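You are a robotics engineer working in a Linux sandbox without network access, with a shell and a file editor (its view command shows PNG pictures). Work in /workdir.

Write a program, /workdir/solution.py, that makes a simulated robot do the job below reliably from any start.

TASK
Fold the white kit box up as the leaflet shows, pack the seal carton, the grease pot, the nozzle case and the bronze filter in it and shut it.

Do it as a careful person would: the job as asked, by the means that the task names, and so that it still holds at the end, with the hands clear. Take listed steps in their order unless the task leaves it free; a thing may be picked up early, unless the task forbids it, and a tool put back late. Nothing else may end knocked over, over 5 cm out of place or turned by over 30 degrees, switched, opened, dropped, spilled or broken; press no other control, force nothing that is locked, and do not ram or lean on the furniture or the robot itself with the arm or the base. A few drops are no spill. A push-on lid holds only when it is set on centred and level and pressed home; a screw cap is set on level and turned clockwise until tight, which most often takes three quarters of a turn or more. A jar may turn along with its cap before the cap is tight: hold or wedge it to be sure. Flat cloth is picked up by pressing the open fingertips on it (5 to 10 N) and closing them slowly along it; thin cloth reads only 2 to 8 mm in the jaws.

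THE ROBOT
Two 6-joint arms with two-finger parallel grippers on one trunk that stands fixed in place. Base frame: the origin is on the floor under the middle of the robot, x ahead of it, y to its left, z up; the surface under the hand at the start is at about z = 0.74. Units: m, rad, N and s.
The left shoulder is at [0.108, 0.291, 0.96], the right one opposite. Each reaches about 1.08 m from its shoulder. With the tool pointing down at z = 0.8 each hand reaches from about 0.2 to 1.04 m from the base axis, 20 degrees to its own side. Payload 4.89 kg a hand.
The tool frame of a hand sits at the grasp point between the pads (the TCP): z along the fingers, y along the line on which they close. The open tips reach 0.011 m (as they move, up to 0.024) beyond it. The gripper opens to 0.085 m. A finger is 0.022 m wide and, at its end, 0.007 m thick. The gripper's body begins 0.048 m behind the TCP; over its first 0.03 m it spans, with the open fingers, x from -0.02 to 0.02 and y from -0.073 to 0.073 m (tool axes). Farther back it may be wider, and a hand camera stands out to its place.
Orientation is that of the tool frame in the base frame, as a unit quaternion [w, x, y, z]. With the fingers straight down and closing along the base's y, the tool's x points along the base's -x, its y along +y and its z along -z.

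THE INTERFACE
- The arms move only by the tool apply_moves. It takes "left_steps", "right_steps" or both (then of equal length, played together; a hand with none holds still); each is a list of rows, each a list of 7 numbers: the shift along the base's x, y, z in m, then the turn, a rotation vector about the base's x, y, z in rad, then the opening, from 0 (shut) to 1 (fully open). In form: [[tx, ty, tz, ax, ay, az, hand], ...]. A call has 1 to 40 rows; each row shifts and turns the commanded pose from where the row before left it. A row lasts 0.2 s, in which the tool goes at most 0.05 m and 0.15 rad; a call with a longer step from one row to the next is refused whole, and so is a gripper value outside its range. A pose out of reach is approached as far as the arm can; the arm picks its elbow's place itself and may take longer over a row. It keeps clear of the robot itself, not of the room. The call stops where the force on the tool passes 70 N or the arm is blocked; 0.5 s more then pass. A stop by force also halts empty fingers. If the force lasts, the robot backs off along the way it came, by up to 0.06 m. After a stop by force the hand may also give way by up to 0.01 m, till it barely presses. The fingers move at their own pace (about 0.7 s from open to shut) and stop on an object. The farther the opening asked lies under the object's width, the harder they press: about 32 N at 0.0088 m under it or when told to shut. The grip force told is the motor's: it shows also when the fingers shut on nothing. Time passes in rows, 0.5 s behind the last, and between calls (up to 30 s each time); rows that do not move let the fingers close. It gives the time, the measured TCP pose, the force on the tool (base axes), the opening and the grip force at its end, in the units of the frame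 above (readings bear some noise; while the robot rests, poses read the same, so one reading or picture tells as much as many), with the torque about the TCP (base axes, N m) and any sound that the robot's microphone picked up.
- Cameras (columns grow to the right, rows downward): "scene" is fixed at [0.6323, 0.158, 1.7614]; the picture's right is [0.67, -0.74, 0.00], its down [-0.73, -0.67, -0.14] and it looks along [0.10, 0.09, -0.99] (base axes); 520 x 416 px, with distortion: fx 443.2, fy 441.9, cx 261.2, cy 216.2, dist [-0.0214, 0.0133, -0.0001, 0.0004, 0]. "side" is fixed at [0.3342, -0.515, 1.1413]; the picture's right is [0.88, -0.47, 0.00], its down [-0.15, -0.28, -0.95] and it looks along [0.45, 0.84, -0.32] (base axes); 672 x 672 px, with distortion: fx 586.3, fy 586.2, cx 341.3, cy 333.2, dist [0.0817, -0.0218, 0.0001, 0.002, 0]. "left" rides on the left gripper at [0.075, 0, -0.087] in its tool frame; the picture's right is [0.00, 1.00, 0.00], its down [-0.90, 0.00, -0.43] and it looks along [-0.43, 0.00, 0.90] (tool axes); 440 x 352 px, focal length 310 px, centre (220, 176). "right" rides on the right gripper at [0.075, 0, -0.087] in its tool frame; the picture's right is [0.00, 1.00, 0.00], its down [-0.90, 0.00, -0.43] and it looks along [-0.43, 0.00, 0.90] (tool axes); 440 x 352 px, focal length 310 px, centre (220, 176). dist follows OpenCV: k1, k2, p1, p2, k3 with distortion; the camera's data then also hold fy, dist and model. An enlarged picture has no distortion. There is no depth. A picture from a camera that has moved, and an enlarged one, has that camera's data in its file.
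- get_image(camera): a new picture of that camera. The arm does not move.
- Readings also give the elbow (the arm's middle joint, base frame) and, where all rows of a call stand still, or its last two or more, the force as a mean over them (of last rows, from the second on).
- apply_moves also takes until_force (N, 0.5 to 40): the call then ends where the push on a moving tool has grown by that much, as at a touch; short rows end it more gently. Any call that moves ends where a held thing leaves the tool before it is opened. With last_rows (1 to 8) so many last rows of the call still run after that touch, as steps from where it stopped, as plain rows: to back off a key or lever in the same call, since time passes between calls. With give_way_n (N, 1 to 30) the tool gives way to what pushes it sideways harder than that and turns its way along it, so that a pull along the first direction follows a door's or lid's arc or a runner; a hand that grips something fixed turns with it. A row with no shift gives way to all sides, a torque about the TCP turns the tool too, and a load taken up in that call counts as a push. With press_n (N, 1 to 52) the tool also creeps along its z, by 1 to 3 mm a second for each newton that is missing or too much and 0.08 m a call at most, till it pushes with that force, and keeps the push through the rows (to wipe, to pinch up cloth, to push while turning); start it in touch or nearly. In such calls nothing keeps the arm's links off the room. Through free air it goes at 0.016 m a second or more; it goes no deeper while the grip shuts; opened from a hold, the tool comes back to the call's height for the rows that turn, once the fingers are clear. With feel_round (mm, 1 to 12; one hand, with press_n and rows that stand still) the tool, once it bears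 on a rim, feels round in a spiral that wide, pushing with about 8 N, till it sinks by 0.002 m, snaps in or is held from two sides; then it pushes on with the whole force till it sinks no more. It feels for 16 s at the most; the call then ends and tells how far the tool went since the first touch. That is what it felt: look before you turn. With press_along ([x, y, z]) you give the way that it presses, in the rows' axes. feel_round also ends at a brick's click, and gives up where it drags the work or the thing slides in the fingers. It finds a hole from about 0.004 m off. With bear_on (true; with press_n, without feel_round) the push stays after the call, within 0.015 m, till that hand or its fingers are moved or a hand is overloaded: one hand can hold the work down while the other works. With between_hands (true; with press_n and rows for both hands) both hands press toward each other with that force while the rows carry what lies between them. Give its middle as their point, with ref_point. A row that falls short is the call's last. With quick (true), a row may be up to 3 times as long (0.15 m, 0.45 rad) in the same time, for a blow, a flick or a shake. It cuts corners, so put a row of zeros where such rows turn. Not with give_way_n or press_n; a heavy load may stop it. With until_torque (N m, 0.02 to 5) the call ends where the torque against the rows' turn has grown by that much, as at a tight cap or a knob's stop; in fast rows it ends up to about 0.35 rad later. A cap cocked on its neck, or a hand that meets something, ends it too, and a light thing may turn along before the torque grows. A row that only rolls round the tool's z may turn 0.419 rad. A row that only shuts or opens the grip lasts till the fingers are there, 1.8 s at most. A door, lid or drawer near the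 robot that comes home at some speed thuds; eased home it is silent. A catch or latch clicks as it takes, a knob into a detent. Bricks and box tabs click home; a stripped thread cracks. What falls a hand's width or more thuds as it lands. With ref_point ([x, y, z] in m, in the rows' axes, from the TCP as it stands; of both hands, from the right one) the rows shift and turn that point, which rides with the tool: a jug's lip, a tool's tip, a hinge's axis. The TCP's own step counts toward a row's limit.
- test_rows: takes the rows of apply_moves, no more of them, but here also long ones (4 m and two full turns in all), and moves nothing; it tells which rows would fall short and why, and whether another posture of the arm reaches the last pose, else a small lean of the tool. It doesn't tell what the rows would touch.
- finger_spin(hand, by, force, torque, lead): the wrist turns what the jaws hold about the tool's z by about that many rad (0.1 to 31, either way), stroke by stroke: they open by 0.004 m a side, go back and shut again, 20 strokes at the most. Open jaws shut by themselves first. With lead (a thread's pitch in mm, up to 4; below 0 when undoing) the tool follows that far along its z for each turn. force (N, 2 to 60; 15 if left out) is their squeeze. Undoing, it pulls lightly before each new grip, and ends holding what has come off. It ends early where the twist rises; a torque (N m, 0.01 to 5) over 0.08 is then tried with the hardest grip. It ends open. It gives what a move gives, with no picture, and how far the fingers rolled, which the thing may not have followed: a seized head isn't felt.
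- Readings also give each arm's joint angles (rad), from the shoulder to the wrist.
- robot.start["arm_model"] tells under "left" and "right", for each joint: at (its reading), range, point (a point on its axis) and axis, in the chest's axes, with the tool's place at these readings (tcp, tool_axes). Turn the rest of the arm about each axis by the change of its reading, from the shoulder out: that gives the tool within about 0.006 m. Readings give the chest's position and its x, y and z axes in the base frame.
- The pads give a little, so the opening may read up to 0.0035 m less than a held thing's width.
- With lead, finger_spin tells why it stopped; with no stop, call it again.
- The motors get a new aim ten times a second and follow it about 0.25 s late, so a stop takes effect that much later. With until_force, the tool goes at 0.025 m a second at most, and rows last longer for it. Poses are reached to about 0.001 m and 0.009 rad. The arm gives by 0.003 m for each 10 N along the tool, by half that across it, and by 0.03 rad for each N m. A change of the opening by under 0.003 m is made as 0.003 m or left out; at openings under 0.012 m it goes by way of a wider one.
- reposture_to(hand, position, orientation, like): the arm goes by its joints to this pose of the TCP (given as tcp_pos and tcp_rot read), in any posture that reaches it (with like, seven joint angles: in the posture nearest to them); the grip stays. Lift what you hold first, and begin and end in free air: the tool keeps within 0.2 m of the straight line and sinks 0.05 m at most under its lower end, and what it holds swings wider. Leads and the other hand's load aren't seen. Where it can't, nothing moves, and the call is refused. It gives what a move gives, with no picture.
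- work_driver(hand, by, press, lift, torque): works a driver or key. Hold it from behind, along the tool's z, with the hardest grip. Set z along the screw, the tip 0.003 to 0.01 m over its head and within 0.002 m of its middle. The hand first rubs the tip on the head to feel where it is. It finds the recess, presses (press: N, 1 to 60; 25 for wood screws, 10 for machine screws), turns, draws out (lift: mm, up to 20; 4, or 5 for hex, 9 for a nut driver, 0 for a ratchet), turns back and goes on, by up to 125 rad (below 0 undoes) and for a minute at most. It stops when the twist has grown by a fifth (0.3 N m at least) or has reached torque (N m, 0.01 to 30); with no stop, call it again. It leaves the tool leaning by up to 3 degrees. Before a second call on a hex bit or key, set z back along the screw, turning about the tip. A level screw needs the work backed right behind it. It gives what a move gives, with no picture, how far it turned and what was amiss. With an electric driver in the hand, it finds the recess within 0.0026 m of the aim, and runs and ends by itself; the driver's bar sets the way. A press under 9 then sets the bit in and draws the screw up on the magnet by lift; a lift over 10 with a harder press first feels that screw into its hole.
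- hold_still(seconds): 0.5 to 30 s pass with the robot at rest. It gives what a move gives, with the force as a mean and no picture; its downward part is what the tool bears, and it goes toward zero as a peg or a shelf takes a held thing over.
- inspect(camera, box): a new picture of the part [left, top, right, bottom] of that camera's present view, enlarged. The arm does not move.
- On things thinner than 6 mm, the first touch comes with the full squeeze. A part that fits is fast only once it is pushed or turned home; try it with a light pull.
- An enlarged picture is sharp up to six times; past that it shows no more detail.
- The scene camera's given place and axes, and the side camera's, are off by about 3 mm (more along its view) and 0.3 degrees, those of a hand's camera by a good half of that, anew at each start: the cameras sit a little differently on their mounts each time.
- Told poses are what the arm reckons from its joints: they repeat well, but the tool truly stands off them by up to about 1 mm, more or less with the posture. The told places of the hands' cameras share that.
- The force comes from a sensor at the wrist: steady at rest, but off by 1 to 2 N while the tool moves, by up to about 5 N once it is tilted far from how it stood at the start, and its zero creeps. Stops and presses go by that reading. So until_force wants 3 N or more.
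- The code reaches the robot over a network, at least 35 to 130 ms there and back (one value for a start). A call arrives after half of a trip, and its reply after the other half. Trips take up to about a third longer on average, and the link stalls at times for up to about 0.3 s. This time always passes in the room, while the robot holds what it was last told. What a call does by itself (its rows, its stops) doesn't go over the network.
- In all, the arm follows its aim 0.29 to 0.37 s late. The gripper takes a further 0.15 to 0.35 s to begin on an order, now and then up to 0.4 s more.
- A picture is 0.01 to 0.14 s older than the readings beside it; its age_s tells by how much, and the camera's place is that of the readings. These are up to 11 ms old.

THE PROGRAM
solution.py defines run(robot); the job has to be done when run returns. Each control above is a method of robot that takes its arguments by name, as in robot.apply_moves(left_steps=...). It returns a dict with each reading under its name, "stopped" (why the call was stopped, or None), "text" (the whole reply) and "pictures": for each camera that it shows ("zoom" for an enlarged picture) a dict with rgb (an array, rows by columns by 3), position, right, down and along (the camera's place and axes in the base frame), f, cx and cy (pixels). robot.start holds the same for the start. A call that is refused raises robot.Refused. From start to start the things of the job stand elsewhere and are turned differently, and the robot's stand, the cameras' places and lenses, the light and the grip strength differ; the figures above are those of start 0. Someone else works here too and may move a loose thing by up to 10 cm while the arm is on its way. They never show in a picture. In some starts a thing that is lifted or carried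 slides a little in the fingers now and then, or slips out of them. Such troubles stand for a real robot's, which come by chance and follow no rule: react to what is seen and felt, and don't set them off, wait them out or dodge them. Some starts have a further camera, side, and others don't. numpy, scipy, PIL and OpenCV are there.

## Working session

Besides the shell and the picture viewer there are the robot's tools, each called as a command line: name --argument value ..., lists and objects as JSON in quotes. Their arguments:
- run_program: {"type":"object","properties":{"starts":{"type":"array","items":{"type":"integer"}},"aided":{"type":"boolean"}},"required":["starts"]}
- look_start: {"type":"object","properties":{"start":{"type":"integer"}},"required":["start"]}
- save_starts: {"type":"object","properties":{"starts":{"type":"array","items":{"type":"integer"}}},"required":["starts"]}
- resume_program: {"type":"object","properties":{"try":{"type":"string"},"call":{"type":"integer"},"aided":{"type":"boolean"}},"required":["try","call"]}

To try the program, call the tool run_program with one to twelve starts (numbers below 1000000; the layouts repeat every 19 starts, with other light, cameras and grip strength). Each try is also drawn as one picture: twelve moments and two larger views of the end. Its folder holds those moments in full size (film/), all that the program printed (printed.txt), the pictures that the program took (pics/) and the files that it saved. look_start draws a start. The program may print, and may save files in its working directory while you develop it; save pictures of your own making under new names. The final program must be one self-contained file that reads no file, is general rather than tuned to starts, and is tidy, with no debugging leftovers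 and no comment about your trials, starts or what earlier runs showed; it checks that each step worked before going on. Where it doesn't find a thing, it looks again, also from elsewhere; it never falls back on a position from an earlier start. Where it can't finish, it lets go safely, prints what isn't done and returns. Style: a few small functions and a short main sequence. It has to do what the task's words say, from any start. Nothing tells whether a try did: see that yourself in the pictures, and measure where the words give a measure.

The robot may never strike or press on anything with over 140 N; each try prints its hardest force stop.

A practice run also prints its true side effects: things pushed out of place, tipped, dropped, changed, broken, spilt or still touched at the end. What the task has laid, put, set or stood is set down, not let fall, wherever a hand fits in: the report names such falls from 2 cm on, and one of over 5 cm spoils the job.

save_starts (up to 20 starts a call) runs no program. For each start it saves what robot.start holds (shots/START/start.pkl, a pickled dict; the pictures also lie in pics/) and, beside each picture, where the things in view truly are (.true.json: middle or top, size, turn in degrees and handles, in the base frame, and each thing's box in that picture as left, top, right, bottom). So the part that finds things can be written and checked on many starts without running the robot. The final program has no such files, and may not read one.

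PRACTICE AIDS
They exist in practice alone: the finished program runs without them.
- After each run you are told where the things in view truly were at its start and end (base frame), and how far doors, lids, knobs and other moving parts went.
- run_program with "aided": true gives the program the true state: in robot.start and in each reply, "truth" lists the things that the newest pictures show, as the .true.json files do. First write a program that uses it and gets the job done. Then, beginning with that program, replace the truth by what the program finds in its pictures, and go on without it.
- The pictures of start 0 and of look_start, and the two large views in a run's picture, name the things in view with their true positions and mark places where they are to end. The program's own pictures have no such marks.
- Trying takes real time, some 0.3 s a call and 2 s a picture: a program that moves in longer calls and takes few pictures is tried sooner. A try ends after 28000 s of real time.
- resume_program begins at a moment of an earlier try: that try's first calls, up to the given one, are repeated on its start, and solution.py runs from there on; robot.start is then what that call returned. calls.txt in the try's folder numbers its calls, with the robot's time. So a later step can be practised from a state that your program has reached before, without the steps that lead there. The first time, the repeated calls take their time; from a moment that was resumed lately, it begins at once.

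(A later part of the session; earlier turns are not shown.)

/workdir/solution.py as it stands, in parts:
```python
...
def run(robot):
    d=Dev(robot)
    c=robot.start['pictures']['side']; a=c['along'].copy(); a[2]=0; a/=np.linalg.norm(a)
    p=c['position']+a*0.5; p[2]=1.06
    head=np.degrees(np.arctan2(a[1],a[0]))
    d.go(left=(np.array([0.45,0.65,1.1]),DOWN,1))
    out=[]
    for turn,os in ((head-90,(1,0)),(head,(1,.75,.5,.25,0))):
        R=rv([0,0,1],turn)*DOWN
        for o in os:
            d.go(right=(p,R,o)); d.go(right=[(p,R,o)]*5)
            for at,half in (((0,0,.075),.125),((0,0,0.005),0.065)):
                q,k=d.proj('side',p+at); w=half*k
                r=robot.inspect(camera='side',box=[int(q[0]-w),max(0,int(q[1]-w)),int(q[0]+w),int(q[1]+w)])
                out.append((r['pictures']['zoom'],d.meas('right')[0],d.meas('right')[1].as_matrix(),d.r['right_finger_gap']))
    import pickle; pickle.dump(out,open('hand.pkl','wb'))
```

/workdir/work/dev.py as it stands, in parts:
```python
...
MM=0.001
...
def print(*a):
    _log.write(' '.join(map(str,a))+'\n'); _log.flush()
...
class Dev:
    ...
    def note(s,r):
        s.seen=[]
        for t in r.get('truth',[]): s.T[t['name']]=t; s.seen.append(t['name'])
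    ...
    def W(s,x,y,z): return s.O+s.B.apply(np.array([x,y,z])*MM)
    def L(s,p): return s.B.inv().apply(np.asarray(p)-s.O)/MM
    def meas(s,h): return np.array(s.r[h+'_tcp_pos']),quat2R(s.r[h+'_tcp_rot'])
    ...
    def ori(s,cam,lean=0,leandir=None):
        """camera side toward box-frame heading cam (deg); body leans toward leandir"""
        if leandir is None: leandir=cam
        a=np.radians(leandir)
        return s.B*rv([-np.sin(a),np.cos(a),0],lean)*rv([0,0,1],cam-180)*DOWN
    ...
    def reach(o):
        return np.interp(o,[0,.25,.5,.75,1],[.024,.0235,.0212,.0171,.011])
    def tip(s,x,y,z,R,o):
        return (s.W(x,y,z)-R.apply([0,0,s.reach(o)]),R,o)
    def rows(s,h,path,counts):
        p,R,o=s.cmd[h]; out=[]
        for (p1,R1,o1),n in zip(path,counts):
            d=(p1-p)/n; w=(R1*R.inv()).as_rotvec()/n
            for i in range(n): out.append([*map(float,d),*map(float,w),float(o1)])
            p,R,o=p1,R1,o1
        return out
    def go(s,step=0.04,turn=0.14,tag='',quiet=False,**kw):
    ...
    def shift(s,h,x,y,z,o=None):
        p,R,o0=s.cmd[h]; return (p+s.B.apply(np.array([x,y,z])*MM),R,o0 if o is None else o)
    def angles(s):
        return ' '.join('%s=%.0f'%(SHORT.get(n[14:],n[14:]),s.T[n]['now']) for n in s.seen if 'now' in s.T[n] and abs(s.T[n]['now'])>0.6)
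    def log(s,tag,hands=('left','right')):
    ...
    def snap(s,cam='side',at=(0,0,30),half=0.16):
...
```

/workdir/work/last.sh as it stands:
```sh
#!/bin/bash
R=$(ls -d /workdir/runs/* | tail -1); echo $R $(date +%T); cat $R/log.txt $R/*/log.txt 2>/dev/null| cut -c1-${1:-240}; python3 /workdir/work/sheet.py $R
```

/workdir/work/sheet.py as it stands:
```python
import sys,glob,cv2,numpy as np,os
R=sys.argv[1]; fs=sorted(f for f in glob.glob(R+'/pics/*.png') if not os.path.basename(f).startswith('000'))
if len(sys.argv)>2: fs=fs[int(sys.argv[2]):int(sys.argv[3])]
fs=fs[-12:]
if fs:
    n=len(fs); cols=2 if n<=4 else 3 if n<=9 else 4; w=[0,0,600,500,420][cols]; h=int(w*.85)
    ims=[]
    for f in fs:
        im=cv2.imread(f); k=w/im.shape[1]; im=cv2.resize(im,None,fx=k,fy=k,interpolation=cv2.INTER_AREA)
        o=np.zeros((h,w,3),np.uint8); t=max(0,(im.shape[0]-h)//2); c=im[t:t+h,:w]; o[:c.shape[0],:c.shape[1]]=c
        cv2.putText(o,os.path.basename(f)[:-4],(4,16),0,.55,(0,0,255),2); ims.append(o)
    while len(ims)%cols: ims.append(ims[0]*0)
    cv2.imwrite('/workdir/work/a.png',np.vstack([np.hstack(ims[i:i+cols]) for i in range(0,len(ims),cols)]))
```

View /workdir/work/a.png

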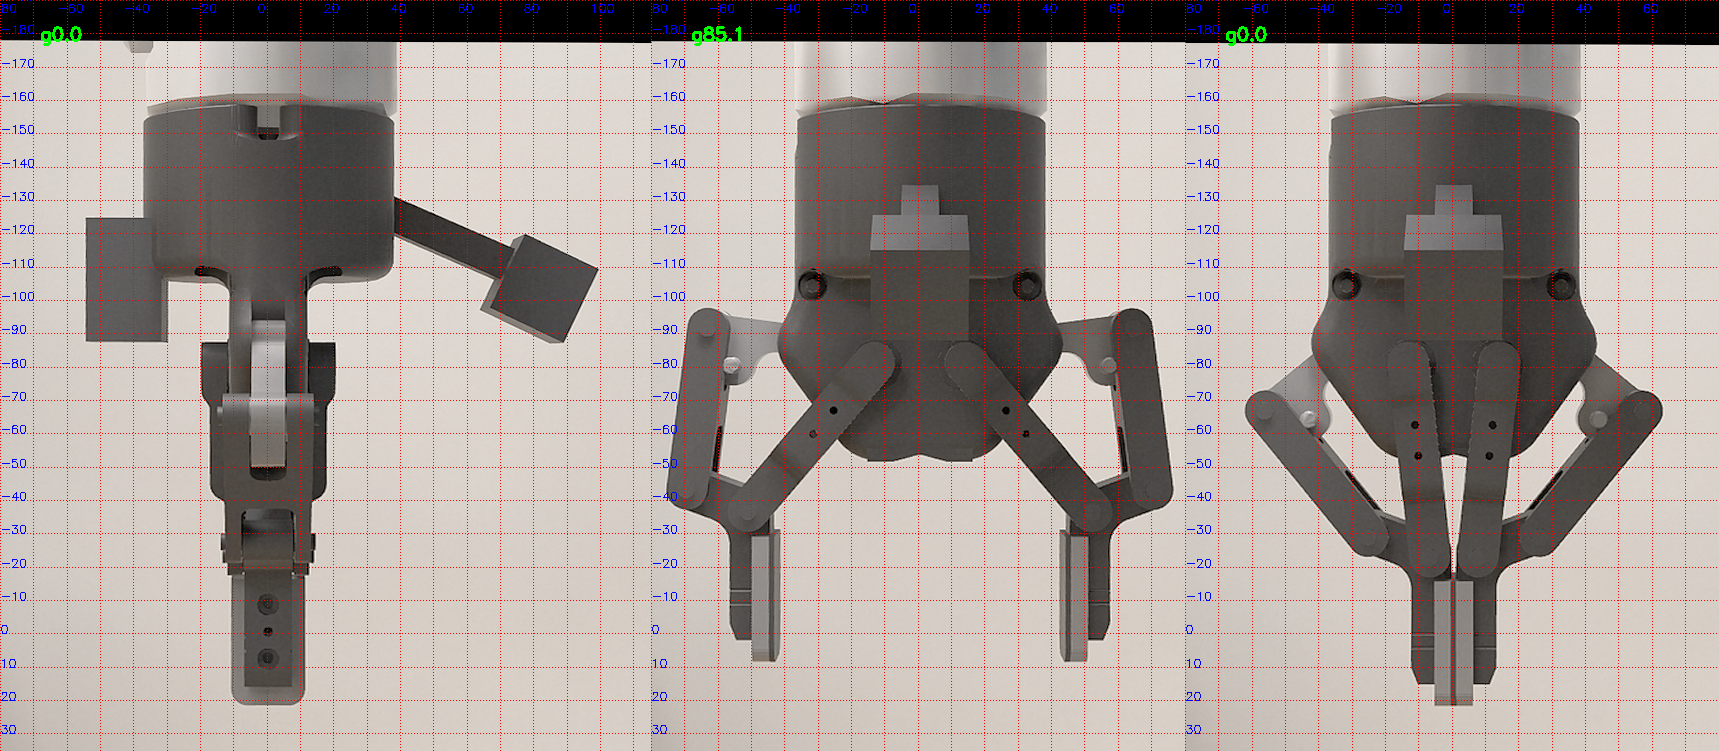

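View /workdir/work/b.png

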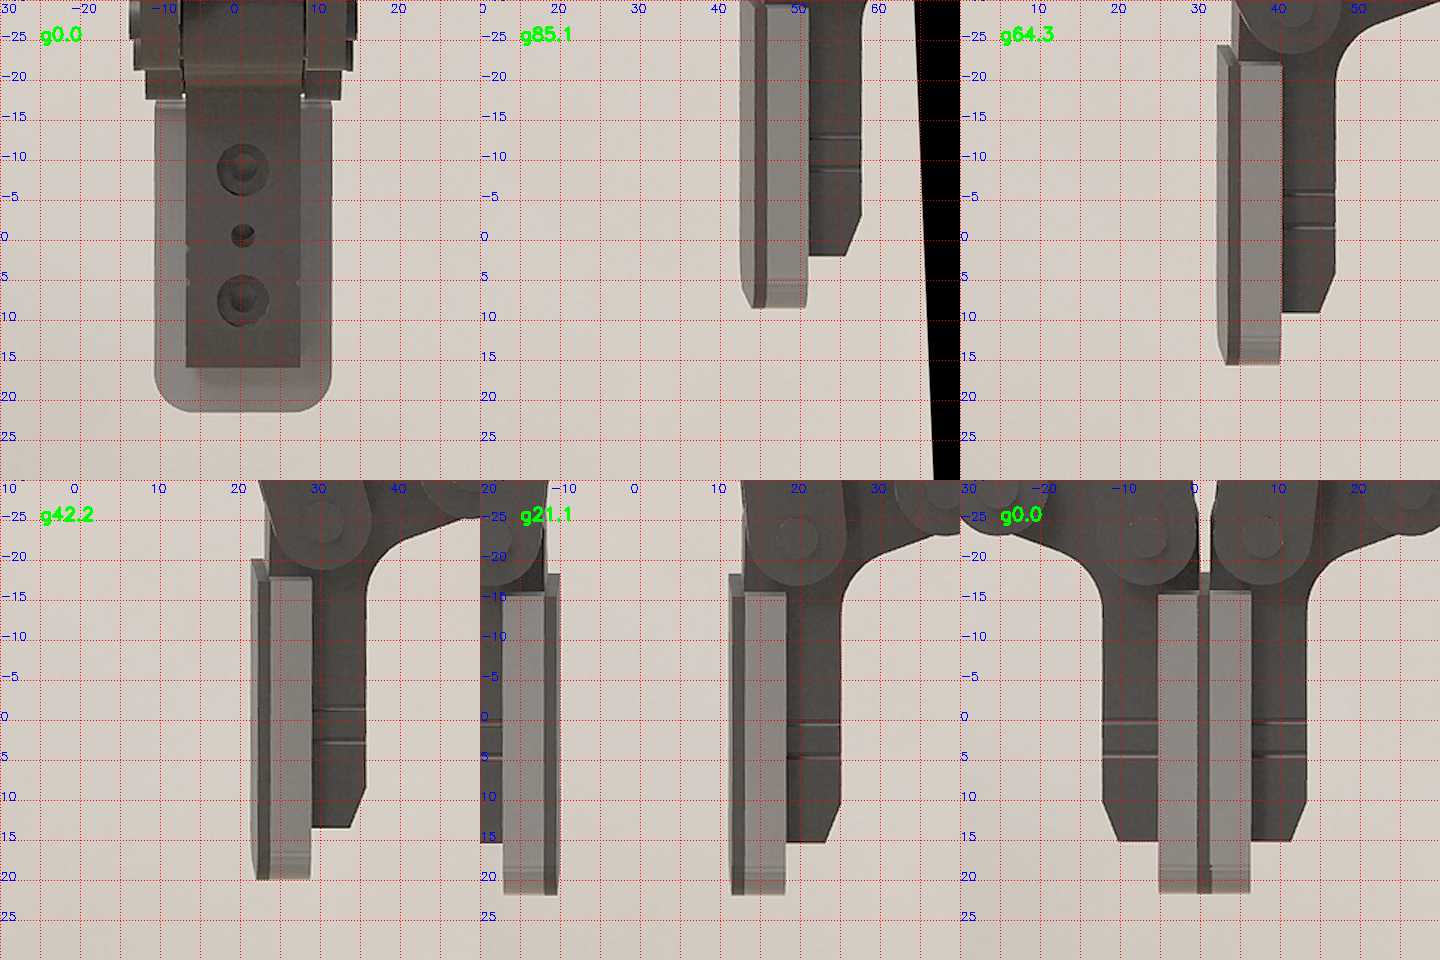

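```bash
cd /workdir; python3 - <<'E'
s=open('work/dev.py').read()
s=s.replace("[.024,.0235,.0212,.0171,.011]","[.0242,.0244,.0225,.0182,.0111]")
s=s.replace("    def rows(s","""    def at(s,x,y,z,R,o,tx=0,ty=0,tz=0):
        '''tool point (tx,ty,tz from the tips, mm) at box point'''
        return (s.W(x,y,z)-R.apply([tx*MM,ty*MM,s.reach(o)+tz*MM]),R,o)
    def rows(s""")
open('work/dev.py','w').write(s)
E
cat > work/e1.py <<'E'
def run(robot):
    d=Dev(robot)
    RL=d.ori(90,15); RR=d.ori(180,6,-90)
    o=0.7; ty=-o*42.5
    P=lambda y,z: d.at(0,y,z,RR,o,0,ty)
    d.go(left=[d.tip(0,45,120,RL,0.6),d.tip(0,45,15,RL,0.6)],right=[P(-134,120),P(-134,8)],tag='down')
    d.go(right=d.shift('right',0,0,-15),until_force=4,step=0.005,tag='touch')
    d.go(right=d.shift('right',0,0,0.3),tag='up')
    d.go(left=d.shift('left',0,0,-20),until_force=4,step=0.005,tag='touch')
    d.go(left=[d.shift('left',0,0,0)]*5,press_n=25,bear_on=True,tag='press')
    v=list(d.B.apply([0,1,0]))
    d.go(right=[d.shift('right',0,0,0)]*3,press_n=8,press_along=v,tag='press')
    d.snap('side',(0,-110,10),0.08)
    for dz in (2,2,4,4,4):
        d.go(right=[d.shift('right',0,0,dz*k/4) for k in (1,2,3,4)],press_n=8,press_along=v,tag='lift')
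    d.snap('side',(0,-110,10),0.08)
    for y,z in [(-125,18),(-118,22),(-110,25),(-100,28),(-94,30),(-88,30),(-125,30)]:
        d.go(right=[P(y,z)]*3,tag='push',step=0.01)
    d.snap('side')
    d.r=robot.hold_still(seconds=10); d.note(d.r); d.log('wait')
    for y,z in [(-82,30),(-125,30),(-76,28),(-125,30),(-70,25),(-125,30)]:
        d.go(right=[P(y,z)]*3,tag='push',step=0.01)
    d.snap('side')
    d.r=robot.hold_still(seconds=20); d.note(d.r); d.log('wait')
E
cat work/dev.py work/e1.py > solution.py
```

```text
(no output)
```

run_program --starts '[0]' --aided true

```text
start 0: the program ran to its end; ended at 75 s after 30 calls; force stops 0; side effects: kit box is still touched; picture: runs/007_start0/film.png
truly, at the start (base frame, m): white kit box middle [0.767, 0.197, 0.741], turned -105.0 degrees; seal carton middle [0.62, 0.364, 0.749], turned 58.0 degrees; white kit box inside top [0.769, 0.197, 0.743], turned -105.0 degrees; grease pot middle [0.652, 0.436, 0.75], turned 3.0 degrees; nozzle case middle [0.678, 0.017, 0.749], turned -26.0 degrees; bronze filter middle [0.843, 0.004, 0.751], turned 7.0 degrees; blue flush bottle middle [0.603, -0.074, 0.782], turned 22.0 degrees; green primer bottle middle [0.603, -0.132, 0.777], turned 22.0 degrees; yellow oil bottle middle [0.603, -0.19, 0.779], turned 22.0 degrees; purple threadlocker bottle middle [0.603, -0.248, 0.775], turned 22.0 degrees; white kit box left front ear middle [0.706, 0.326, 0.741], turned to -0.0 degrees (shut 90.0, open 0.0); white kit box right front ear middle [0.649, 0.118, 0.741], turned to -0.0 degrees (shut 90.0, open 0.0); red sealant bottle middle [0.603, -0.306, 0.775], turned 22.0 degrees; black caddy middle [0.785, -0.19, 0.753], turned 0.0 degrees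; white kit box inner wall middle [0.632, 0.234, 0.741], turned to 0.0 degrees (shut 90.0, open 0.0); white kit box right side middle [0.739, 0.093, 0.741], turned to 0.0 degrees (shut 90.0, open 0.0)
truly, at the end (base frame, m): white kit box middle [0.767, 0.197, 0.741], turned -105.0 degrees; seal carton middle [0.62, 0.364, 0.749], turned 58.0 degrees; white kit box inside top [0.769, 0.196, 0.743], turned -105.0 degrees; grease pot middle [0.652, 0.436, 0.75], turned 3.0 degrees; nozzle case middle [0.678, 0.017, 0.749], turned -26.0 degrees; bronze filter middle [0.843, 0.004, 0.751], turned 7.0 degrees; white kit box right side middle [0.739, 0.092, 0.742], turned to 0.0 degrees (shut 90.0, open 0.0); white kit box left side middle [0.796, 0.301, 0.741], turned to 0.1 degrees (shut 90.0, open 0.0); white kit box right back ear middle [0.826, 0.069, 0.742], turned to 0.1 degrees (shut 90.0, open 0.0); white kit box back wall middle [0.855, 0.173, 0.741], turned to 0.1 degrees (shut 90.0, open 0.0); white kit box right front ear middle [0.65, 0.117, 0.742], turned to 0.0 degrees (shut 90.0, open 0.0); white kit box front wall middle [0.68, 0.221, 0.742], turned to 0.0 degrees (shut 90.0, open 0.0); white kit box left back ear middle [0.883, 0.277, 0.742], turned to 0.1 degrees (shut 90.0, open 0.0); white kit box left front ear middle [0.706, 0.325, 0.742], turned to 0.0 degrees (shut 90.0, open 0.0); white kit box wall top middle [0.656, 0.227, 0.742], turned to -0.0 degrees (shut 90.0, open 0.0); white kit box inner wall middle [0.632, 0.233, 0.742], turned to -0.0 degrees (shut 90.0, open 0.0)
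truly, parts that move: white kit box left front ear turns from 90 (shut) to 0 (open) degrees: -0 at the start, -0 to -0 on the way, 0 at the end; white kit box right front ear turns from 90 (shut) to 0 (open) degrees: -0 at the start, -0 to -0 on the way, 0 at the end; white kit box inner wall turns from 90 (shut) to 0 (open) degrees: 0 at the start, 0 to 0 on the way, -0 at the end; white kit box right side turns from 90 (shut) to 0 (open) degrees: 0 at the start, 0 to 0 on the way, 0 at the end; white kit box left side turns from 90 (shut) to 0 (open) degrees: 0 at the start, 0 to 0.1 on the way, 0.1 at the end; white kit box right back ear turns from 90 (shut) to 0 (open) degrees: 0 at the start, 0 to 0.1 on the way, 0.1 at the end; white kit box front wall turns from 90 (shut) to 0 (open) degrees: -0 at the start, -0 to -0 on the way, 0 at the end; white kit box back wall turns from 90 (shut) to 0 (open) degrees: -0 at the start, -0 to 0.1 on the way, 0.1 at the end
```

```bash
/workdir/work/last.sh
```

```text
/workdir/runs/007_start0 06:53:26
   4.2 down | L (0.1 45.2 15.8) e(-0.1 -0.2 -0.7) F(0.1 -0.1 -0.1) g51.2 | R (0.2 -103.7 11.1) e(-0.3 -0.7 -0.0) F(0.5 0.4 -1.0) g59.2 | box(0 0 1 y-105 t0) 
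   5.5 touch | R (0.2 -104.0 3.2) e(0.0 0.0 0.0) F(-0.3 1.0 0.4) g59.2 | box(0 0 1 y-105 t0)  STOP:row 3 (right hand): the force on the tool changed by as muc
   6.4 up | R (0.2 -104.0 3.3) e(0.0 0.0 0.2) F(-0.3 0.7 -0.1) g59.2 | box(0 0 1 y-105 t0) 
   7.8 touch | L (-0.2 45.0 5.4) e(0.0 0.0 0.0) F(-0.3 -0.1 1.3) g51.2 | box(0 0 1 y-105 t0)  STOP:row 4 (left hand): the force on the tool changed by as much
   9.6 press | L (0.7 45.1 4.6) e(0.0 0.0 0.0) F(-3.2 4.2 24.3) g54.1 | box(0 0 1 y-105 t0) 
  10.9 press | R (-0.5 -97.7 5.5) e(0.0 0.0 0.0) F(0.5 -1.9 1.7) g60.2 | box(0 0 1 y-105 t0) 
       snap 7 side 
  12.5 lift | R (0.3 -93.7 6.2) e(0.0 0.0 0.0) F(1.3 0.9 0.0) g59.2 | box(0 0 1 y-105 t0) 
  14.0 lift | R (-0.1 -84.8 7.7) e(0.0 0.0 0.0) F(-0.5 0.2 -1.0) g59.2 | box(0 0 1 y-105 t0) 
  15.6 lift | R (-0.2 -74.6 11.6) e(0.0 0.0 0.0) F(0.6 0.1 -0.8) g59.2 | box(0 0 1 y-105 t0) 
  17.2 lift | R (0.3 -65.9 15.4) e(0.0 0.0 0.0) F(-0.5 0.2 -1.8) g59.2 | box(0 0 1 y-105 t0) 
  18.8 lift | R (0.1 -56.2 19.8) e(0.0 0.0 0.0) F(0.1 -0.1 -1.6) g59.2 | box(0 0 1 y-105 t0) 
       snap 13 side 
  21.7 push | R (0.2 -96.3 20.6) e(-0.1 0.9 0.5) F(-0.6 0.4 -1.3) g59.2 | box(0 0 1 y-105 t0) 
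  23.0 push | R (0.0 -88.5 24.3) e(-0.0 0.1 0.8) F(-0.7 0.2 -1.9) g59.2 | box(0 0 1 y-105 t0) 
  24.4 push | R (-0.4 -81.2 27.0) e(0.4 0.8 1.1) F(0.4 0.5 -0.8) g59.2 | box(0 0 1 y-105 t0) 
  25.9 push | R (0.2 -70.6 30.4) e(-0.2 0.2 0.7) F(0.1 0.1 -1.2) g59.2 | box(0 0 1 y-105 t0) 
  27.2 push | R (0.4 -65.0 32.1) e(-0.4 0.6 1.0) F(0.4 0.5 -0.6) g59.2 | box(0 0 1 y-105 t0) 
  28.6 push | R (-0.1 -58.7 32.1) e(0.1 0.3 1.0) F(-0.1 -0.1 -0.3) g59.2 | box(0 0 1 y-105 t0) 
  30.5 push | R (0.1 -95.5 32.2) e(-0.1 0.1 0.9) F(-0.5 -0.1 -0.4) g59.2 | box(0 0 1 y-105 t0) 
       snap 21 side 
  41.1 wait | L (0.9 44.7 4.6) e(-0.2 0.5 0.0) F(-3.2 3.6 24.4) g54.1 | R (0.0 -95.4 32.1) e(-0.0 0.0 1.0) F(-0.2 -0.1 -0.5) g59.2 | box(0 0 1 y-105 t0) 
  43.2 push | R (-0.6 -52.7 31.9) e(0.6 0.3 1.2) F(-0.2 0.1 -0.9) g59.2 | box(0 0 1 y-105 t0) 
  45.3 push | R (0.4 -95.4 32.3) e(-0.4 0.0 0.8) F(-0.3 1.0 -0.6) g59.2 | box(0 0 1 y-105 t0) 
  47.5 push | R (-0.6 -46.7 30.3) e(0.6 0.3 0.8) F(-0.2 -0.1 -1.3) g59.2 | box(0 0 1 y-105 t0) 
  49.6 push | R (-0.1 -95.4 32.5) e(0.1 0.0 0.6) F(-0.0 0.8 -1.1) g59.2 | box(0 0 1 y-105 t0) 
  51.9 push | R (-0.2 -40.6 27.2) e(0.2 0.2 0.9) F(-0.8 0.2 -0.5) g59.2 | box(0 0 1 y-105 t0) 
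  54.2 push | R (0.3 -95.2 32.2) e(-0.3 -0.2 0.9) F(0.2 1.0 -0.9) g59.2 | box(0 0 1 y-105 t0) 
       snap 28 side 
  74.9 wait | L (1.1 44.6 4.7) e(-0.3 0.5 -0.1) F(-2.8 2.8 24.5) g54.1 | R (0.3 -95.3 32.3) e(-0.3 -0.1 0.8) F(0.1 0.9 -0.9) g59.2 | box(0 0 1 y-105 t0) 
```

View /workdir/work/a.png

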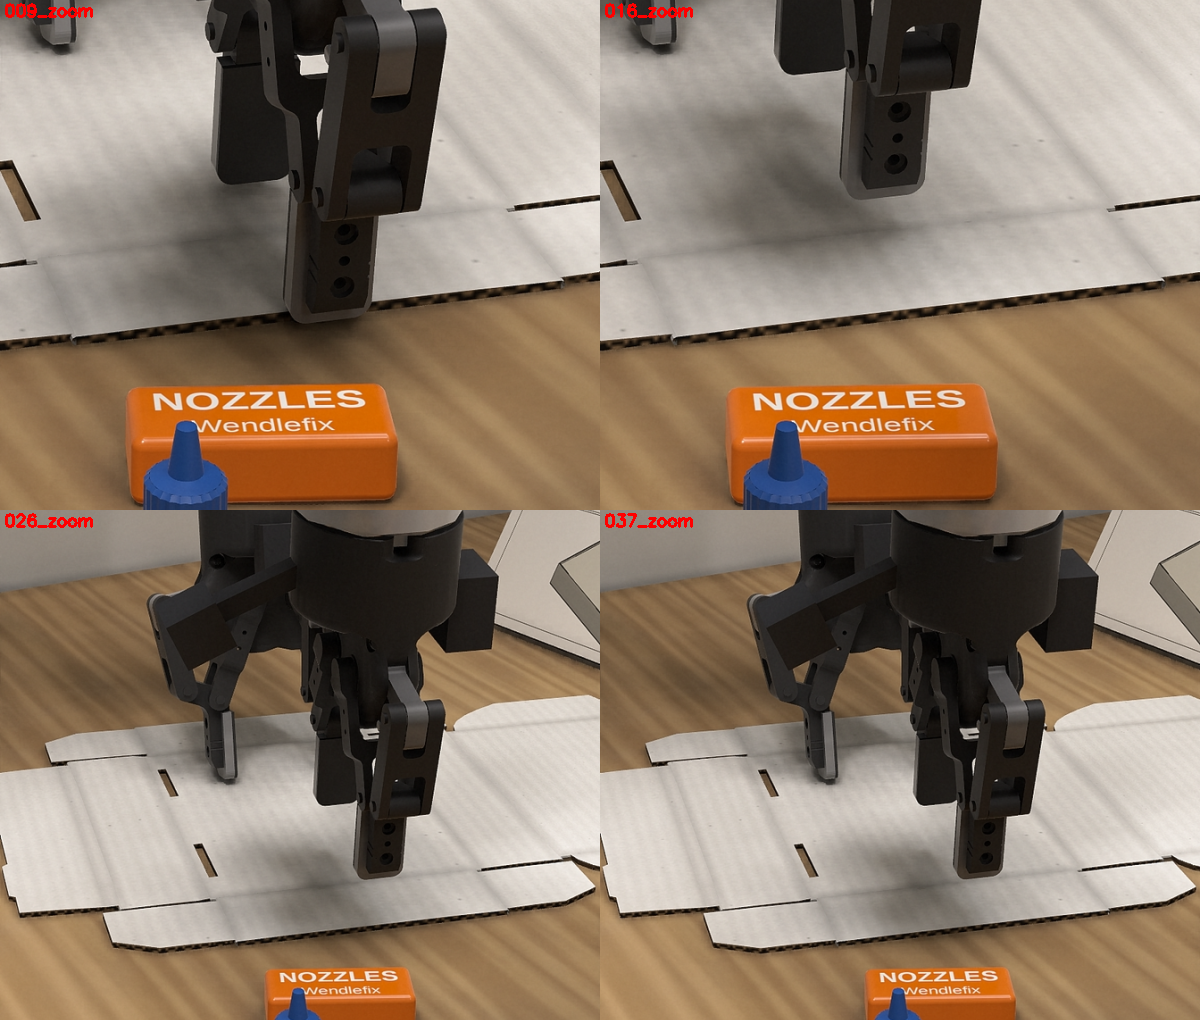

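```bash
cd /workdir; cat > work/e1.py <<'E'
def run(robot):
    d=Dev(robot)
    RL=d.ori(90,15)
    d.go(left=[d.tip(0,45,120,RL,0.6),d.tip(0,45,10,RL,0.6)],quiet=True)
    d.go(left=d.shift('left',0,0,-20),until_force=4,step=0.005,quiet=True)
    d.go(left=[d.shift('left',0,0,0)]*5,press_n=30,bear_on=True,quiet=True)
    def test(name,RR,o,tx,ty):
        P=lambda y,z: d.at(0,y,z,RR,o,tx,ty)
        d.go(right=[P(-135,70),P(-135,6)],quiet=True)
        d.go(right=d.shift('right',0,0,-15),until_force=4,step=0.005,quiet=True)
        def st():
            p,R=d.meas('right'); q=d.L(p+R.apply([tx*MM,ty*MM,d.reach(o)])); F=d.B.inv().apply(d.r['right_mean force'])
            return q,F
        d.go(right=[d.shift('right',0,0,0)]*3,quiet=True); q0,F0=st(); print(name,'table',q0.round(1))
        z=q0[2]+0.1
        def rep(y,z):
            d.go(right=[P(y,z)]*4,quiet=True); q,F=st(); F=F-F0
            print('  cmd %.1f %.1f at %.1f %.1f F %.1f %.1f g %.1f RS %.1f'%(y,z,q[1],q[2],F[1],F[2],d.r['right_finger_gap']/MM,d.T['white kit box right side']['now']))
        for y in (-131,-130,-129,-128,-127): rep(y,z)
        for dz in (1,2,4,7): rep(y,z+dz)
        if d.T['white kit box right side']['now']>5: d.snap('side',(0,-110,10),0.08)
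        d.go(right=[P(-150,8),P(-150,50),P(-120,50) ,P(-120,2.5),P(-120,30)],quiet=True)
    test('inner6',d.ori(180,6,-90),0.7,0,-0.7*42.5)
    test('inner15',d.ori(180,15,-90),0.4,0,-0.4*42.5)
    test('back0',d.ori(180,0,-90),0.0,0,6.5)
    test('side0',d.ori(-90,0),0.0,-11,0)
E
cat work/dev.py work/e1.py > solution.py
```

```text
(no output)
```

run_program --starts '[0]' --aided true

```text
start 0: the program ran to its end; ended at 92 s after 58 calls; force stops 0; side effects: kit box is still touched; picture: runs/008_start0/film.png
truly, at the start (base frame, m): white kit box middle [0.767, 0.197, 0.741], turned -105.0 degrees; seal carton middle [0.62, 0.364, 0.749], turned 58.0 degrees; white kit box inside top [0.769, 0.197, 0.743], turned -105.0 degrees; grease pot middle [0.652, 0.436, 0.75], turned 3.0 degrees; nozzle case middle [0.678, 0.017, 0.749], turned -26.0 degrees; bronze filter middle [0.843, 0.004, 0.751], turned 7.0 degrees; blue flush bottle middle [0.603, -0.074, 0.782], turned 22.0 degrees; green primer bottle middle [0.603, -0.132, 0.777], turned 22.0 degrees; yellow oil bottle middle [0.603, -0.19, 0.779], turned 22.0 degrees; purple threadlocker bottle middle [0.603, -0.248, 0.775], turned 22.0 degrees; white kit box left front ear middle [0.706, 0.326, 0.741], turned to -0.0 degrees (shut 90.0, open 0.0); white kit box right front ear middle [0.649, 0.118, 0.741], turned to -0.0 degrees (shut 90.0, open 0.0); red sealant bottle middle [0.603, -0.306, 0.775], turned 22.0 degrees; black caddy middle [0.785, -0.19, 0.753], turned 0.0 degrees; white kit box inner wall middle [0.632, 0.234, 0.741], turned to 0.0 degrees (shut 90.0, open 0.0); white kit box right side middle [0.739, 0.093, 0.741], turned to 0.0 degrees (shut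 90.0, open 0.0)
truly, at the end (base frame, m): white kit box middle [0.768, 0.197, 0.741], turned -105.0 degrees; seal carton middle [0.62, 0.364, 0.749], turned 58.0 degrees; white kit box inside top [0.77, 0.196, 0.743], turned -105.0 degrees; grease pot middle [0.652, 0.436, 0.75], turned 3.0 degrees; nozzle case middle [0.678, 0.017, 0.749], turned -26.0 degrees; bronze filter middle [0.843, 0.004, 0.751], turned 7.0 degrees; white kit box right side middle [0.74, 0.092, 0.742], turned to 0.3 degrees (shut 90.0, open 0.0); white kit box left side middle [0.796, 0.301, 0.742], turned to 0.1 degrees (shut 90.0, open 0.0); white kit box back wall middle [0.856, 0.173, 0.741], turned to 0.1 degrees (shut 90.0, open 0.0); white kit box front wall middle [0.68, 0.22, 0.742], turned to 0.1 degrees (shut 90.0, open 0.0); white kit box right back ear middle [0.827, 0.069, 0.742], turned to 0.0 degrees (shut 90.0, open 0.0); white kit box right front ear middle [0.65, 0.117, 0.742], turned to -0.0 degrees (shut 90.0, open 0.0); white kit box left back ear middle [0.883, 0.277, 0.742], turned to 0.1 degrees (shut 90.0, open 0.0); white kit box left front ear middle [0.707, 0.325, 0.742], turned to 0.0 degrees (shut 90.0, open 0.0); white kit box wall top middle [0.656, 0.227, 0.742], turned to -0.0 degrees (shut 90.0, open 0.0); white kit box inner wall middle [0.633, 0.233, 0.742], turned to -0.0 degrees (shut 90.0, open 0.0)
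truly, parts that move: white kit box left front ear turns from 90 (shut) to 0 (open) degrees: -0 at the start, -0 to -0 on the way, 0 at the end; white kit box right front ear turns from 90 (shut) to 0 (open) degrees: -0 at the start, -0 to -0 on the way, -0 at the end; white kit box inner wall turns from 90 (shut) to 0 (open) degrees: 0 at the start, 0 to 0 on the way, -0 at the end; white kit box right side turns from 90 (shut) to 0 (open) degrees: 0 at the start, 0 to 7.3 on the way, 0.3 at the end; white kit box left side turns from 90 (shut) to 0 (open) degrees: 0 at the start, 0 to 0.1 on the way, 0.1 at the end; white kit box back wall turns from 90 (shut) to 0 (open) degrees: -0 at the start, -0 to 0.1 on the way, 0.1 at the end; white kit box front wall turns from 90 (shut) to 0 (open) degrees: -0 at the start, -0 to 0.1 on the way, 0.1 at the end; white kit box left back ear turns from 90 (shut) to 0 (open) degrees: 0 at the start, 0 to 0.1 on the way, 0.1 at the end
```

```bash
/workdir/work/last.sh
```

```text
/workdir/runs/008_start0 06:55:05
inner6 table [  -0.3 -134.8    0.2]
  cmd -131.0 0.3 at -130.2 0.4 F -0.1 0.3 g 59.5 RS 0.0
  cmd -130.0 0.3 at -129.6 0.2 F -0.4 1.1 g 59.5 RS 0.0
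  cmd -129.0 0.3 at -129.0 0.1 F -1.6 -0.1 g 59.5 RS 0.0
  cmd -128.0 0.3 at -128.9 0.1 F -3.6 -0.2 g 60.2 RS 0.0
  cmd -127.0 0.3 at -128.6 -0.0 F -6.0 0.2 g 60.5 RS -0.0
  cmd -127.0 1.3 at -128.8 0.1 F -4.9 -0.9 g 60.5 RS 0.0
  cmd -127.0 2.3 at -128.6 0.5 F -6.0 -2.3 g 60.5 RS 0.6
  cmd -127.0 4.3 at -128.6 1.5 F -6.3 -2.0 g 60.5 RS 2.1
  cmd -127.0 7.3 at -128.7 4.4 F -3.8 -2.9 g 60.2 RS 5.7
       snap 16 side RS=6
inner15 table [   0.4 -133.9    1.2]
  cmd -131.0 1.3 at -131.4 1.0 F -1.3 0.2 g 34.6 RS 0.5
  cmd -130.0 1.3 at -130.3 0.9 F -0.9 0.0 g 34.6 RS 0.5
  cmd -129.0 1.3 at -129.4 1.1 F -1.0 -0.1 g 34.6 RS 0.5
  cmd -128.0 1.3 at -128.7 0.8 F -2.1 0.2 g 34.6 RS 0.5
  cmd -127.0 1.3 at -128.2 0.8 F -4.7 0.3 g 34.9 RS 0.5
  cmd -127.0 2.3 at -128.2 0.8 F -5.3 -1.3 g 35.2 RS 0.5
  cmd -127.0 3.3 at -128.5 1.8 F -3.9 -1.4 g 34.9 RS 1.7
  cmd -127.0 5.3 at -128.2 3.3 F -5.1 -2.3 g 34.9 RS 3.7
  cmd -127.0 8.3 at -126.7 8.4 F -0.4 -1.6 g 34.6 RS 0.7
back0 table [  -0.5 -134.6   -0.6]
  cmd -131.0 -0.5 at -131.0 -0.5 F -1.1 0.6 g 0.0 RS 0.7
  cmd -130.0 -0.5 at -130.6 -0.5 F -0.8 -0.0 g 0.0 RS 0.7
  cmd -129.0 -0.5 at -129.3 -0.3 F -1.0 0.1 g 0.0 RS 0.7
  cmd -128.0 -0.5 at -129.2 -0.3 F -2.9 0.1 g 0.0 RS 0.7
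  cmd -127.0 -0.5 at -129.0 -0.7 F -5.5 0.4 g 0.0 RS 0.7
  cmd -127.0 0.5 at -128.9 -0.7 F -5.4 -1.3 g 0.0 RS 0.7
  cmd -127.0 1.5 at -128.9 -0.0 F -5.3 -1.8 g 0.0 RS 1.6
  cmd -127.0 3.5 at -128.7 1.9 F -4.5 -2.4 g 0.0 RS 4.0
  cmd -127.0 6.5 at -128.4 5.1 F -4.5 -3.2 g 0.0 RS 7.3
       snap 43 side RS=7
side0 table [   0.4 -135.3   -0.4]
  cmd -131.0 -0.3 at -131.3 -0.3 F -0.0 -0.5 g 0.0 RS 0.3
  cmd -130.0 -0.3 at -130.4 -0.4 F -0.7 0.4 g 0.0 RS 0.3
  cmd -129.0 -0.3 at -129.8 -0.6 F -3.4 0.8 g 0.0 RS 0.2
  cmd -128.0 -0.3 at -129.8 -0.7 F -4.9 0.0 g 0.0 RS 0.2
  cmd -127.0 -0.3 at -129.8 -0.6 F -7.3 0.7 g 0.0 RS 0.2
  cmd -127.0 0.7 at -129.8 -0.6 F -7.4 0.8 g 0.0 RS 0.2
  cmd -127.0 1.7 at -129.7 -0.4 F -8.1 -0.8 g 0.0 RS 0.5
  cmd -127.0 3.7 at -129.6 1.7 F -6.6 -1.6 g 0.0 RS 3.1
  cmd -127.0 6.7 at -129.5 4.6 F -7.0 -2.2 g 0.0 RS 6.9
       snap 57 side RS=7
```

```bash
cd /workdir; cat > work/e1.py <<'E'
def run(robot):
    d=Dev(robot)
    RL=d.ori(90,15); RR=d.ori(-90,0)
    d.go(left=[d.tip(0,55,120,RL,0.6),d.tip(0,55,10,RL,0.6)],quiet=True)
    d.go(left=d.shift('left',0,0,-20),until_force=4,step=0.005,quiet=True)
    d.go(left=[d.shift('left',0,0,0)]*5,press_n=30,bear_on=True,quiet=True)
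    P=lambda y,z: d.at(0,y,z,RR,0,-11,0)
    d.go(right=[P(-135,70),P(-135,6)],quiet=True)
    d.go(right=d.shift('right',0,0,-15),until_force=4,step=0.005,quiet=True)
    def st():
        p,R=d.meas('right'); q=d.L(p+R.apply([-11*MM,0,d.reach(0)])); F=d.B.inv().apply(d.r['right_mean force'])
        return q,F
    d.go(right=[d.shift('right',0,0,0)]*3,quiet=True); q0,F0=st(); z0=q0[2]
    def rep(path,step=0.01):
        d.go(right=[P(*p) for p in path]+[P(*path[-1])]*2,quiet=True,step=step); q,F=st(); F=F-F0
        print('  cmd %.1f %.1f at %.1f %.1f F %.1f %.1f'%(*path[-1],q[1],q[2],F[1],F[2]),d.angles(),d.T['white kit box']['tilt'])
    rep([(-130,z0),(-126.5,z0)],0.003)
    arc=lambda a:(-126.5+43.8*(1-np.cos(np.radians(a))),z0+43.8*np.sin(np.radians(a)))
    rep([arc(a) for a in range(3,31,3)])
    d.snap('side',(0,-90,20),0.12)
    rep([(-118,18)])
    rep([(-134,15)])
    for y,z in [(-110,20),(-101,26),(-94,28),(-88,30)]: rep([(y,z)])
    rep([(-130,20)]); d.snap('side',(0,-90,20),0.12)
    d.r=robot.hold_still(seconds=10); d.note(d.r); d.log('wait')
    for y,z in [(-82,30),(-76,28),(-70,24),(-66,20),(-63,16)]:
        rep([(-88,z),(y,z)]); rep([(-88,z),(-125,25)])
    d.snap('side',(0,-90,20),0.12)
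    for i in range(3):
        d.r=robot.hold_still(seconds=10); d.note(d.r); d.log('wait',[])
E
cat work/dev.py work/e1.py > solution.py
```

```text
(no output)
```

run_program --starts '[0]' --aided true

```text
start 0: the program ran to its end; ended at 96 s after 32 calls; force stops 0; side effects: kit box is still touched; picture: runs/009_start0/film.png
truly, at the start (base frame, m): white kit box middle [0.767, 0.197, 0.741], turned -105.0 degrees; seal carton middle [0.62, 0.364, 0.749], turned 58.0 degrees; white kit box inside top [0.769, 0.197, 0.743], turned -105.0 degrees; grease pot middle [0.652, 0.436, 0.75], turned 3.0 degrees; nozzle case middle [0.678, 0.017, 0.749], turned -26.0 degrees; bronze filter middle [0.843, 0.004, 0.751], turned 7.0 degrees; blue flush bottle middle [0.603, -0.074, 0.782], turned 22.0 degrees; green primer bottle middle [0.603, -0.132, 0.777], turned 22.0 degrees; yellow oil bottle middle [0.603, -0.19, 0.779], turned 22.0 degrees; purple threadlocker bottle middle [0.603, -0.248, 0.775], turned 22.0 degrees; white kit box left front ear middle [0.706, 0.326, 0.741], turned to -0.0 degrees (shut 90.0, open 0.0); white kit box right front ear middle [0.649, 0.118, 0.741], turned to -0.0 degrees (shut 90.0, open 0.0); red sealant bottle middle [0.603, -0.306, 0.775], turned 22.0 degrees; black caddy middle [0.785, -0.19, 0.753], turned 0.0 degrees; white kit box inner wall middle [0.632, 0.234, 0.741], turned to 0.0 degrees (shut 90.0, open 0.0); white kit box right side middle [0.739, 0.093, 0.741], turned to 0.0 degrees (shut 90.0, open 0.0)
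truly, at the end (base frame, m): white kit box middle [0.768, 0.196, 0.741], turned -105.0 degrees; seal carton middle [0.62, 0.364, 0.749], turned 58.0 degrees; white kit box inside top [0.769, 0.196, 0.743], turned -105.0 degrees; grease pot middle [0.652, 0.436, 0.75], turned 3.0 degrees; nozzle case middle [0.678, 0.017, 0.749], turned -26.0 degrees; bronze filter middle [0.843, 0.004, 0.751], turned 7.0 degrees; white kit box left side middle [0.796, 0.3, 0.742], turned to 0.2 degrees (shut 90.0, open 0.0); white kit box right side middle [0.739, 0.092, 0.742], turned to 0.0 degrees (shut 90.0, open 0.0); white kit box left back ear middle [0.883, 0.277, 0.742], turned to 0.1 degrees (shut 90.0, open 0.0); white kit box right back ear middle [0.826, 0.068, 0.742], turned to 0.0 degrees (shut 90.0, open 0.0); white kit box left front ear middle [0.706, 0.325, 0.742], turned to 0.0 degrees (shut 90.0, open 0.0); white kit box right front ear middle [0.65, 0.116, 0.742], turned to -0.0 degrees (shut 90.0, open 0.0); white kit box back wall middle [0.855, 0.172, 0.741], turned to 0.1 degrees (shut 90.0, open 0.0); white kit box front wall middle [0.68, 0.22, 0.742], turned to 0.1 degrees (shut 90.0, open 0.0); white kit box wall top middle [0.656, 0.226, 0.742], turned to -0.0 degrees (shut 90.0, open 0.0); white kit box inner wall middle [0.632, 0.233, 0.742], turned to -0.0 degrees (shut 90.0, open 0.0)
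truly, parts that move: white kit box left front ear turns from 90 (shut) to 0 (open) degrees: -0 at the start, -0 to -0 on the way, 0 at the end; white kit box right front ear turns from 90 (shut) to 0 (open) degrees: -0 at the start, -0 to -0 on the way, -0 at the end; white kit box inner wall turns from 90 (shut) to 0 (open) degrees: 0 at the start, 0 to 0 on the way, -0 at the end; white kit box right side turns from 90 (shut) to 0 (open) degrees: 0 at the start, 0 to 0 on the way, 0 at the end; white kit box left side turns from 90 (shut) to 0 (open) degrees: 0 at the start, 0 to 0.2 on the way, 0.2 at the end; white kit box left back ear turns from 90 (shut) to 0 (open) degrees: 0 at the start, 0 to 0.1 on the way, 0.1 at the end; white kit box back wall turns from 90 (shut) to 0 (open) degrees: -0 at the start, -0 to 0.1 on the way, 0.1 at the end; white kit box front wall turns from 90 (shut) to 0 (open) degrees: -0 at the start, -0 to 0.1 on the way, 0.1 at the end
```

```bash
/workdir/work/last.sh
```

```text
/workdir/runs/009_start0 06:56:38
  cmd -126.5 -0.4 at -129.5 -0.5 F -7.3 1.8  0
  cmd -120.6 21.5 at -120.0 21.1 F 0.3 -2.3  0
       snap 9 side 
  cmd -118.0 18.0 at -118.0 17.6 F 0.3 -1.2  0
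  cmd -134.0 15.0 at -134.0 14.7 F -0.3 -2.0  0
  cmd -110.0 20.0 at -109.4 18.9 F 0.1 -2.0  0
  cmd -101.0 26.0 at -101.1 25.4 F 0.1 -2.1  0
  cmd -94.0 28.0 at -93.8 27.2 F -0.0 -1.9  0
  cmd -88.0 30.0 at -87.8 29.3 F 0.2 -2.1  0
  cmd -130.0 20.0 at -129.6 19.2 F 0.2 -1.6  0
       snap 17 side 
  40.6 wait | L (1.6 55.0 4.3) e(-0.5 0.6 0.4) F(-2.9 4.7 28.6) g54.4 | R (0.9 -140.6 19.2) e(-1.0 -0.5 0.8) F(0.3 0.6 -0.8) g0.0 | box(0 0 1 y-105 t0) 
  cmd -82.0 30.0 at -82.0 29.5 F -0.5 -1.8  0
  cmd -125.0 25.0 at -124.6 24.6 F -0.1 -1.8  0
  cmd -76.0 28.0 at -75.5 27.5 F 0.4 -1.7  0
  cmd -125.0 25.0 at -124.6 24.2 F 0.2 -1.1  0
  cmd -70.0 24.0 at -70.1 22.9 F -0.2 -1.4  0
  cmd -125.0 25.0 at -125.2 23.7 F 0.1 -1.4  0
  cmd -66.0 20.0 at -65.8 19.0 F -0.3 -1.2  0
  cmd -125.0 25.0 at -125.0 23.9 F -0.0 -2.0  0
  cmd -63.0 16.0 at -63.1 14.9 F -0.3 -1.7  0
  cmd -125.0 25.0 at -124.8 23.8 F 0.3 -2.3  0
       snap 28 side 
  75.1 wait | box(1 -1 1 y-105 t0) 
  85.7 wait | box(1 -1 1 y-105 t0) 
  96.2 wait | box(1 -1 1 y-105 t0) 
```

View /workdir/work/a.png

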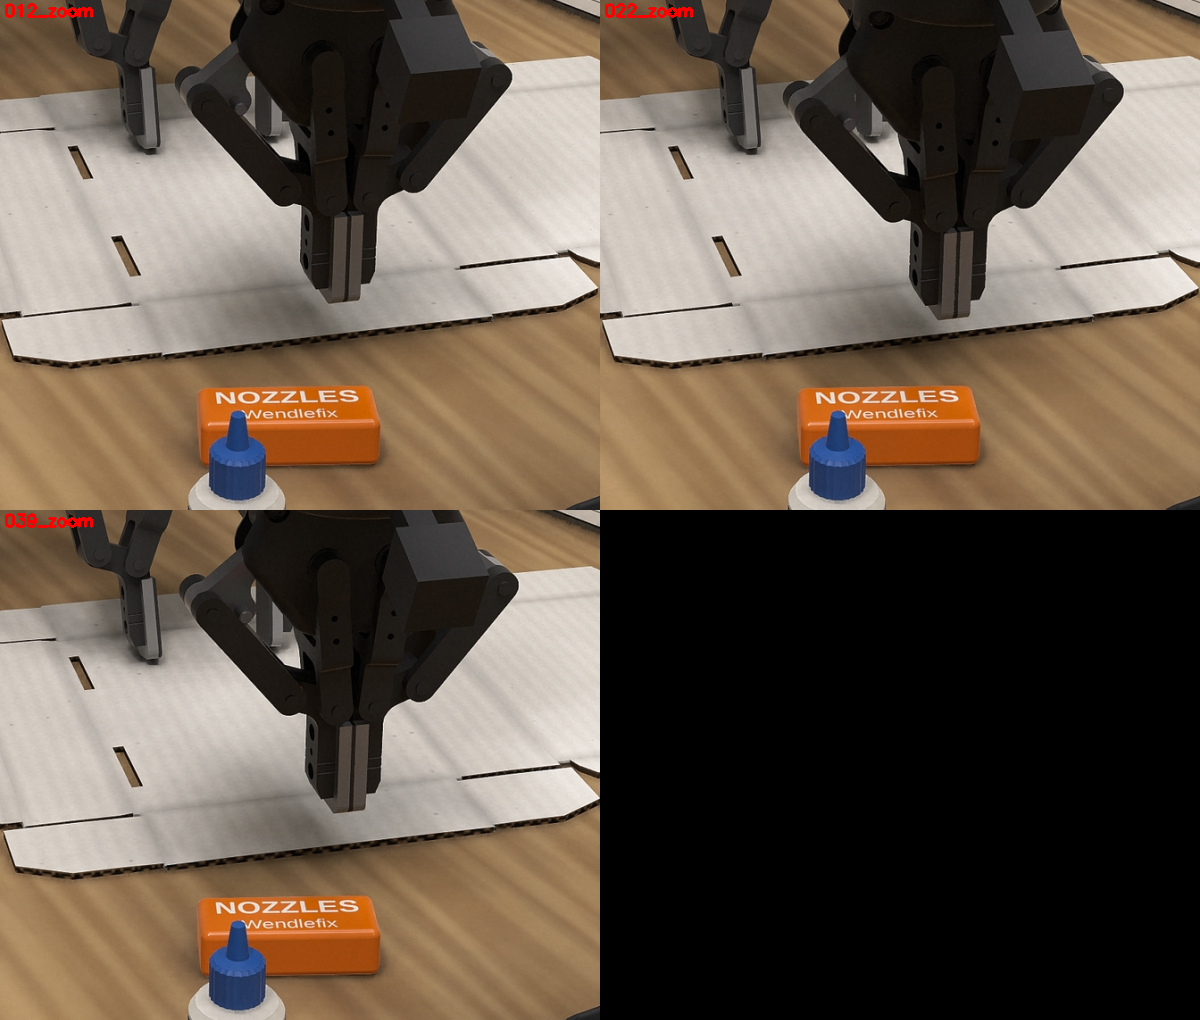

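```bash
cd /workdir; cat > work/e1.py <<'E'
def run(robot):
    d=Dev(robot)
    RL=d.ori(90,15)
    d.go(left=[d.tip(0,55,120,RL,0.6),d.tip(0,55,10,RL,0.6)],quiet=True)
    d.go(left=d.shift('left',0,0,-20),until_force=4,step=0.005,quiet=True)
    d.go(left=[d.shift('left',0,0,0)]*5,press_n=40,bear_on=True,quiet=True)
    RS=lambda:d.T['white kit box right side']['now']
    def test(name,RR,o,tx,ty,bite):
        P=lambda y,z: d.at(0,y,z,RR,o,tx,ty)
        d.go(right=[P(-135,70),P(-135,6)],quiet=True)
        F0=d.B.inv().apply(d.r['right_ft_force'])
        d.go(right=d.shift('right',0,0,-15),until_force=4,step=0.005,quiet=True)
        def st():
            p,R=d.meas('right'); q=d.L(p+R.apply([tx*MM,ty*MM,d.reach(o)])); F=d.B.inv().apply(d.r['right_mean force'])
            return q,F
        d.go(right=[d.shift('right',0,0,0)]*3,quiet=True); q0,_=st(); print(name,'table',q0.round(1)); z0=q0[2]
        def rep(path,step=0.003):
            d.go(right=[P(*p) for p in path]+[P(*path[-1])]*2,quiet=True,step=step); q,F=st(); F=F-F0
            print('  cmd %.1f %.1f at %.1f %.1f F %.1f %.1f g %.1f RS %.1f'%(*path[-1],q[1],q[2],F[1],F[2],d.r['right_finger_gap']/MM,RS()),d.T['white kit box']['centre'])
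        y0=-129.6+bite
        rep([(-130,z0),(y0,z0)])
        arc=lambda a:(y0+43.8*(1-np.cos(np.radians(a))),z0+43.8*np.sin(np.radians(a)))
        for a in (5,10,15,20,25,30,40,50):
            rep([arc(a)])
            if a>9 and RS()<3: break
        if RS()>5:
            d.snap('side',(0,-110,10),0.08)
            rep([(-140,35)],0.01)
        if RS()>5:
            rep([(-140,5)],0.01)
            for y,z in [(-110,20),(-101,26),(-94,28),(-88,30),(-130,20)]: rep([(y,z)],0.01)
            d.r=robot.hold_still(seconds=10); d.note(d.r); d.log('wait',[])
            for y,z in [(-82,30),(-76,28),(-70,24),(-66,20)]:
                rep([(-88,z),(y,z)],0.01); rep([(-88,z),(-125,25)],0.01)
            d.snap('side',(0,-90,20),0.12)
            for i in range(2):
                d.r=robot.hold_still(seconds=10); d.note(d.r); d.log('wait',[])
            return True
    test('side0',d.ori(-90,0),0.0,-11,0,5) or test('back0',d.ori(180,0,-90),0.0,0,6.5,6) or test('inner3',d.ori(180,4,-90),0.7,0,-0.7*42.5,6)
E
cat work/dev.py work/e1.py > solution.py
```

```text
(no output)
```

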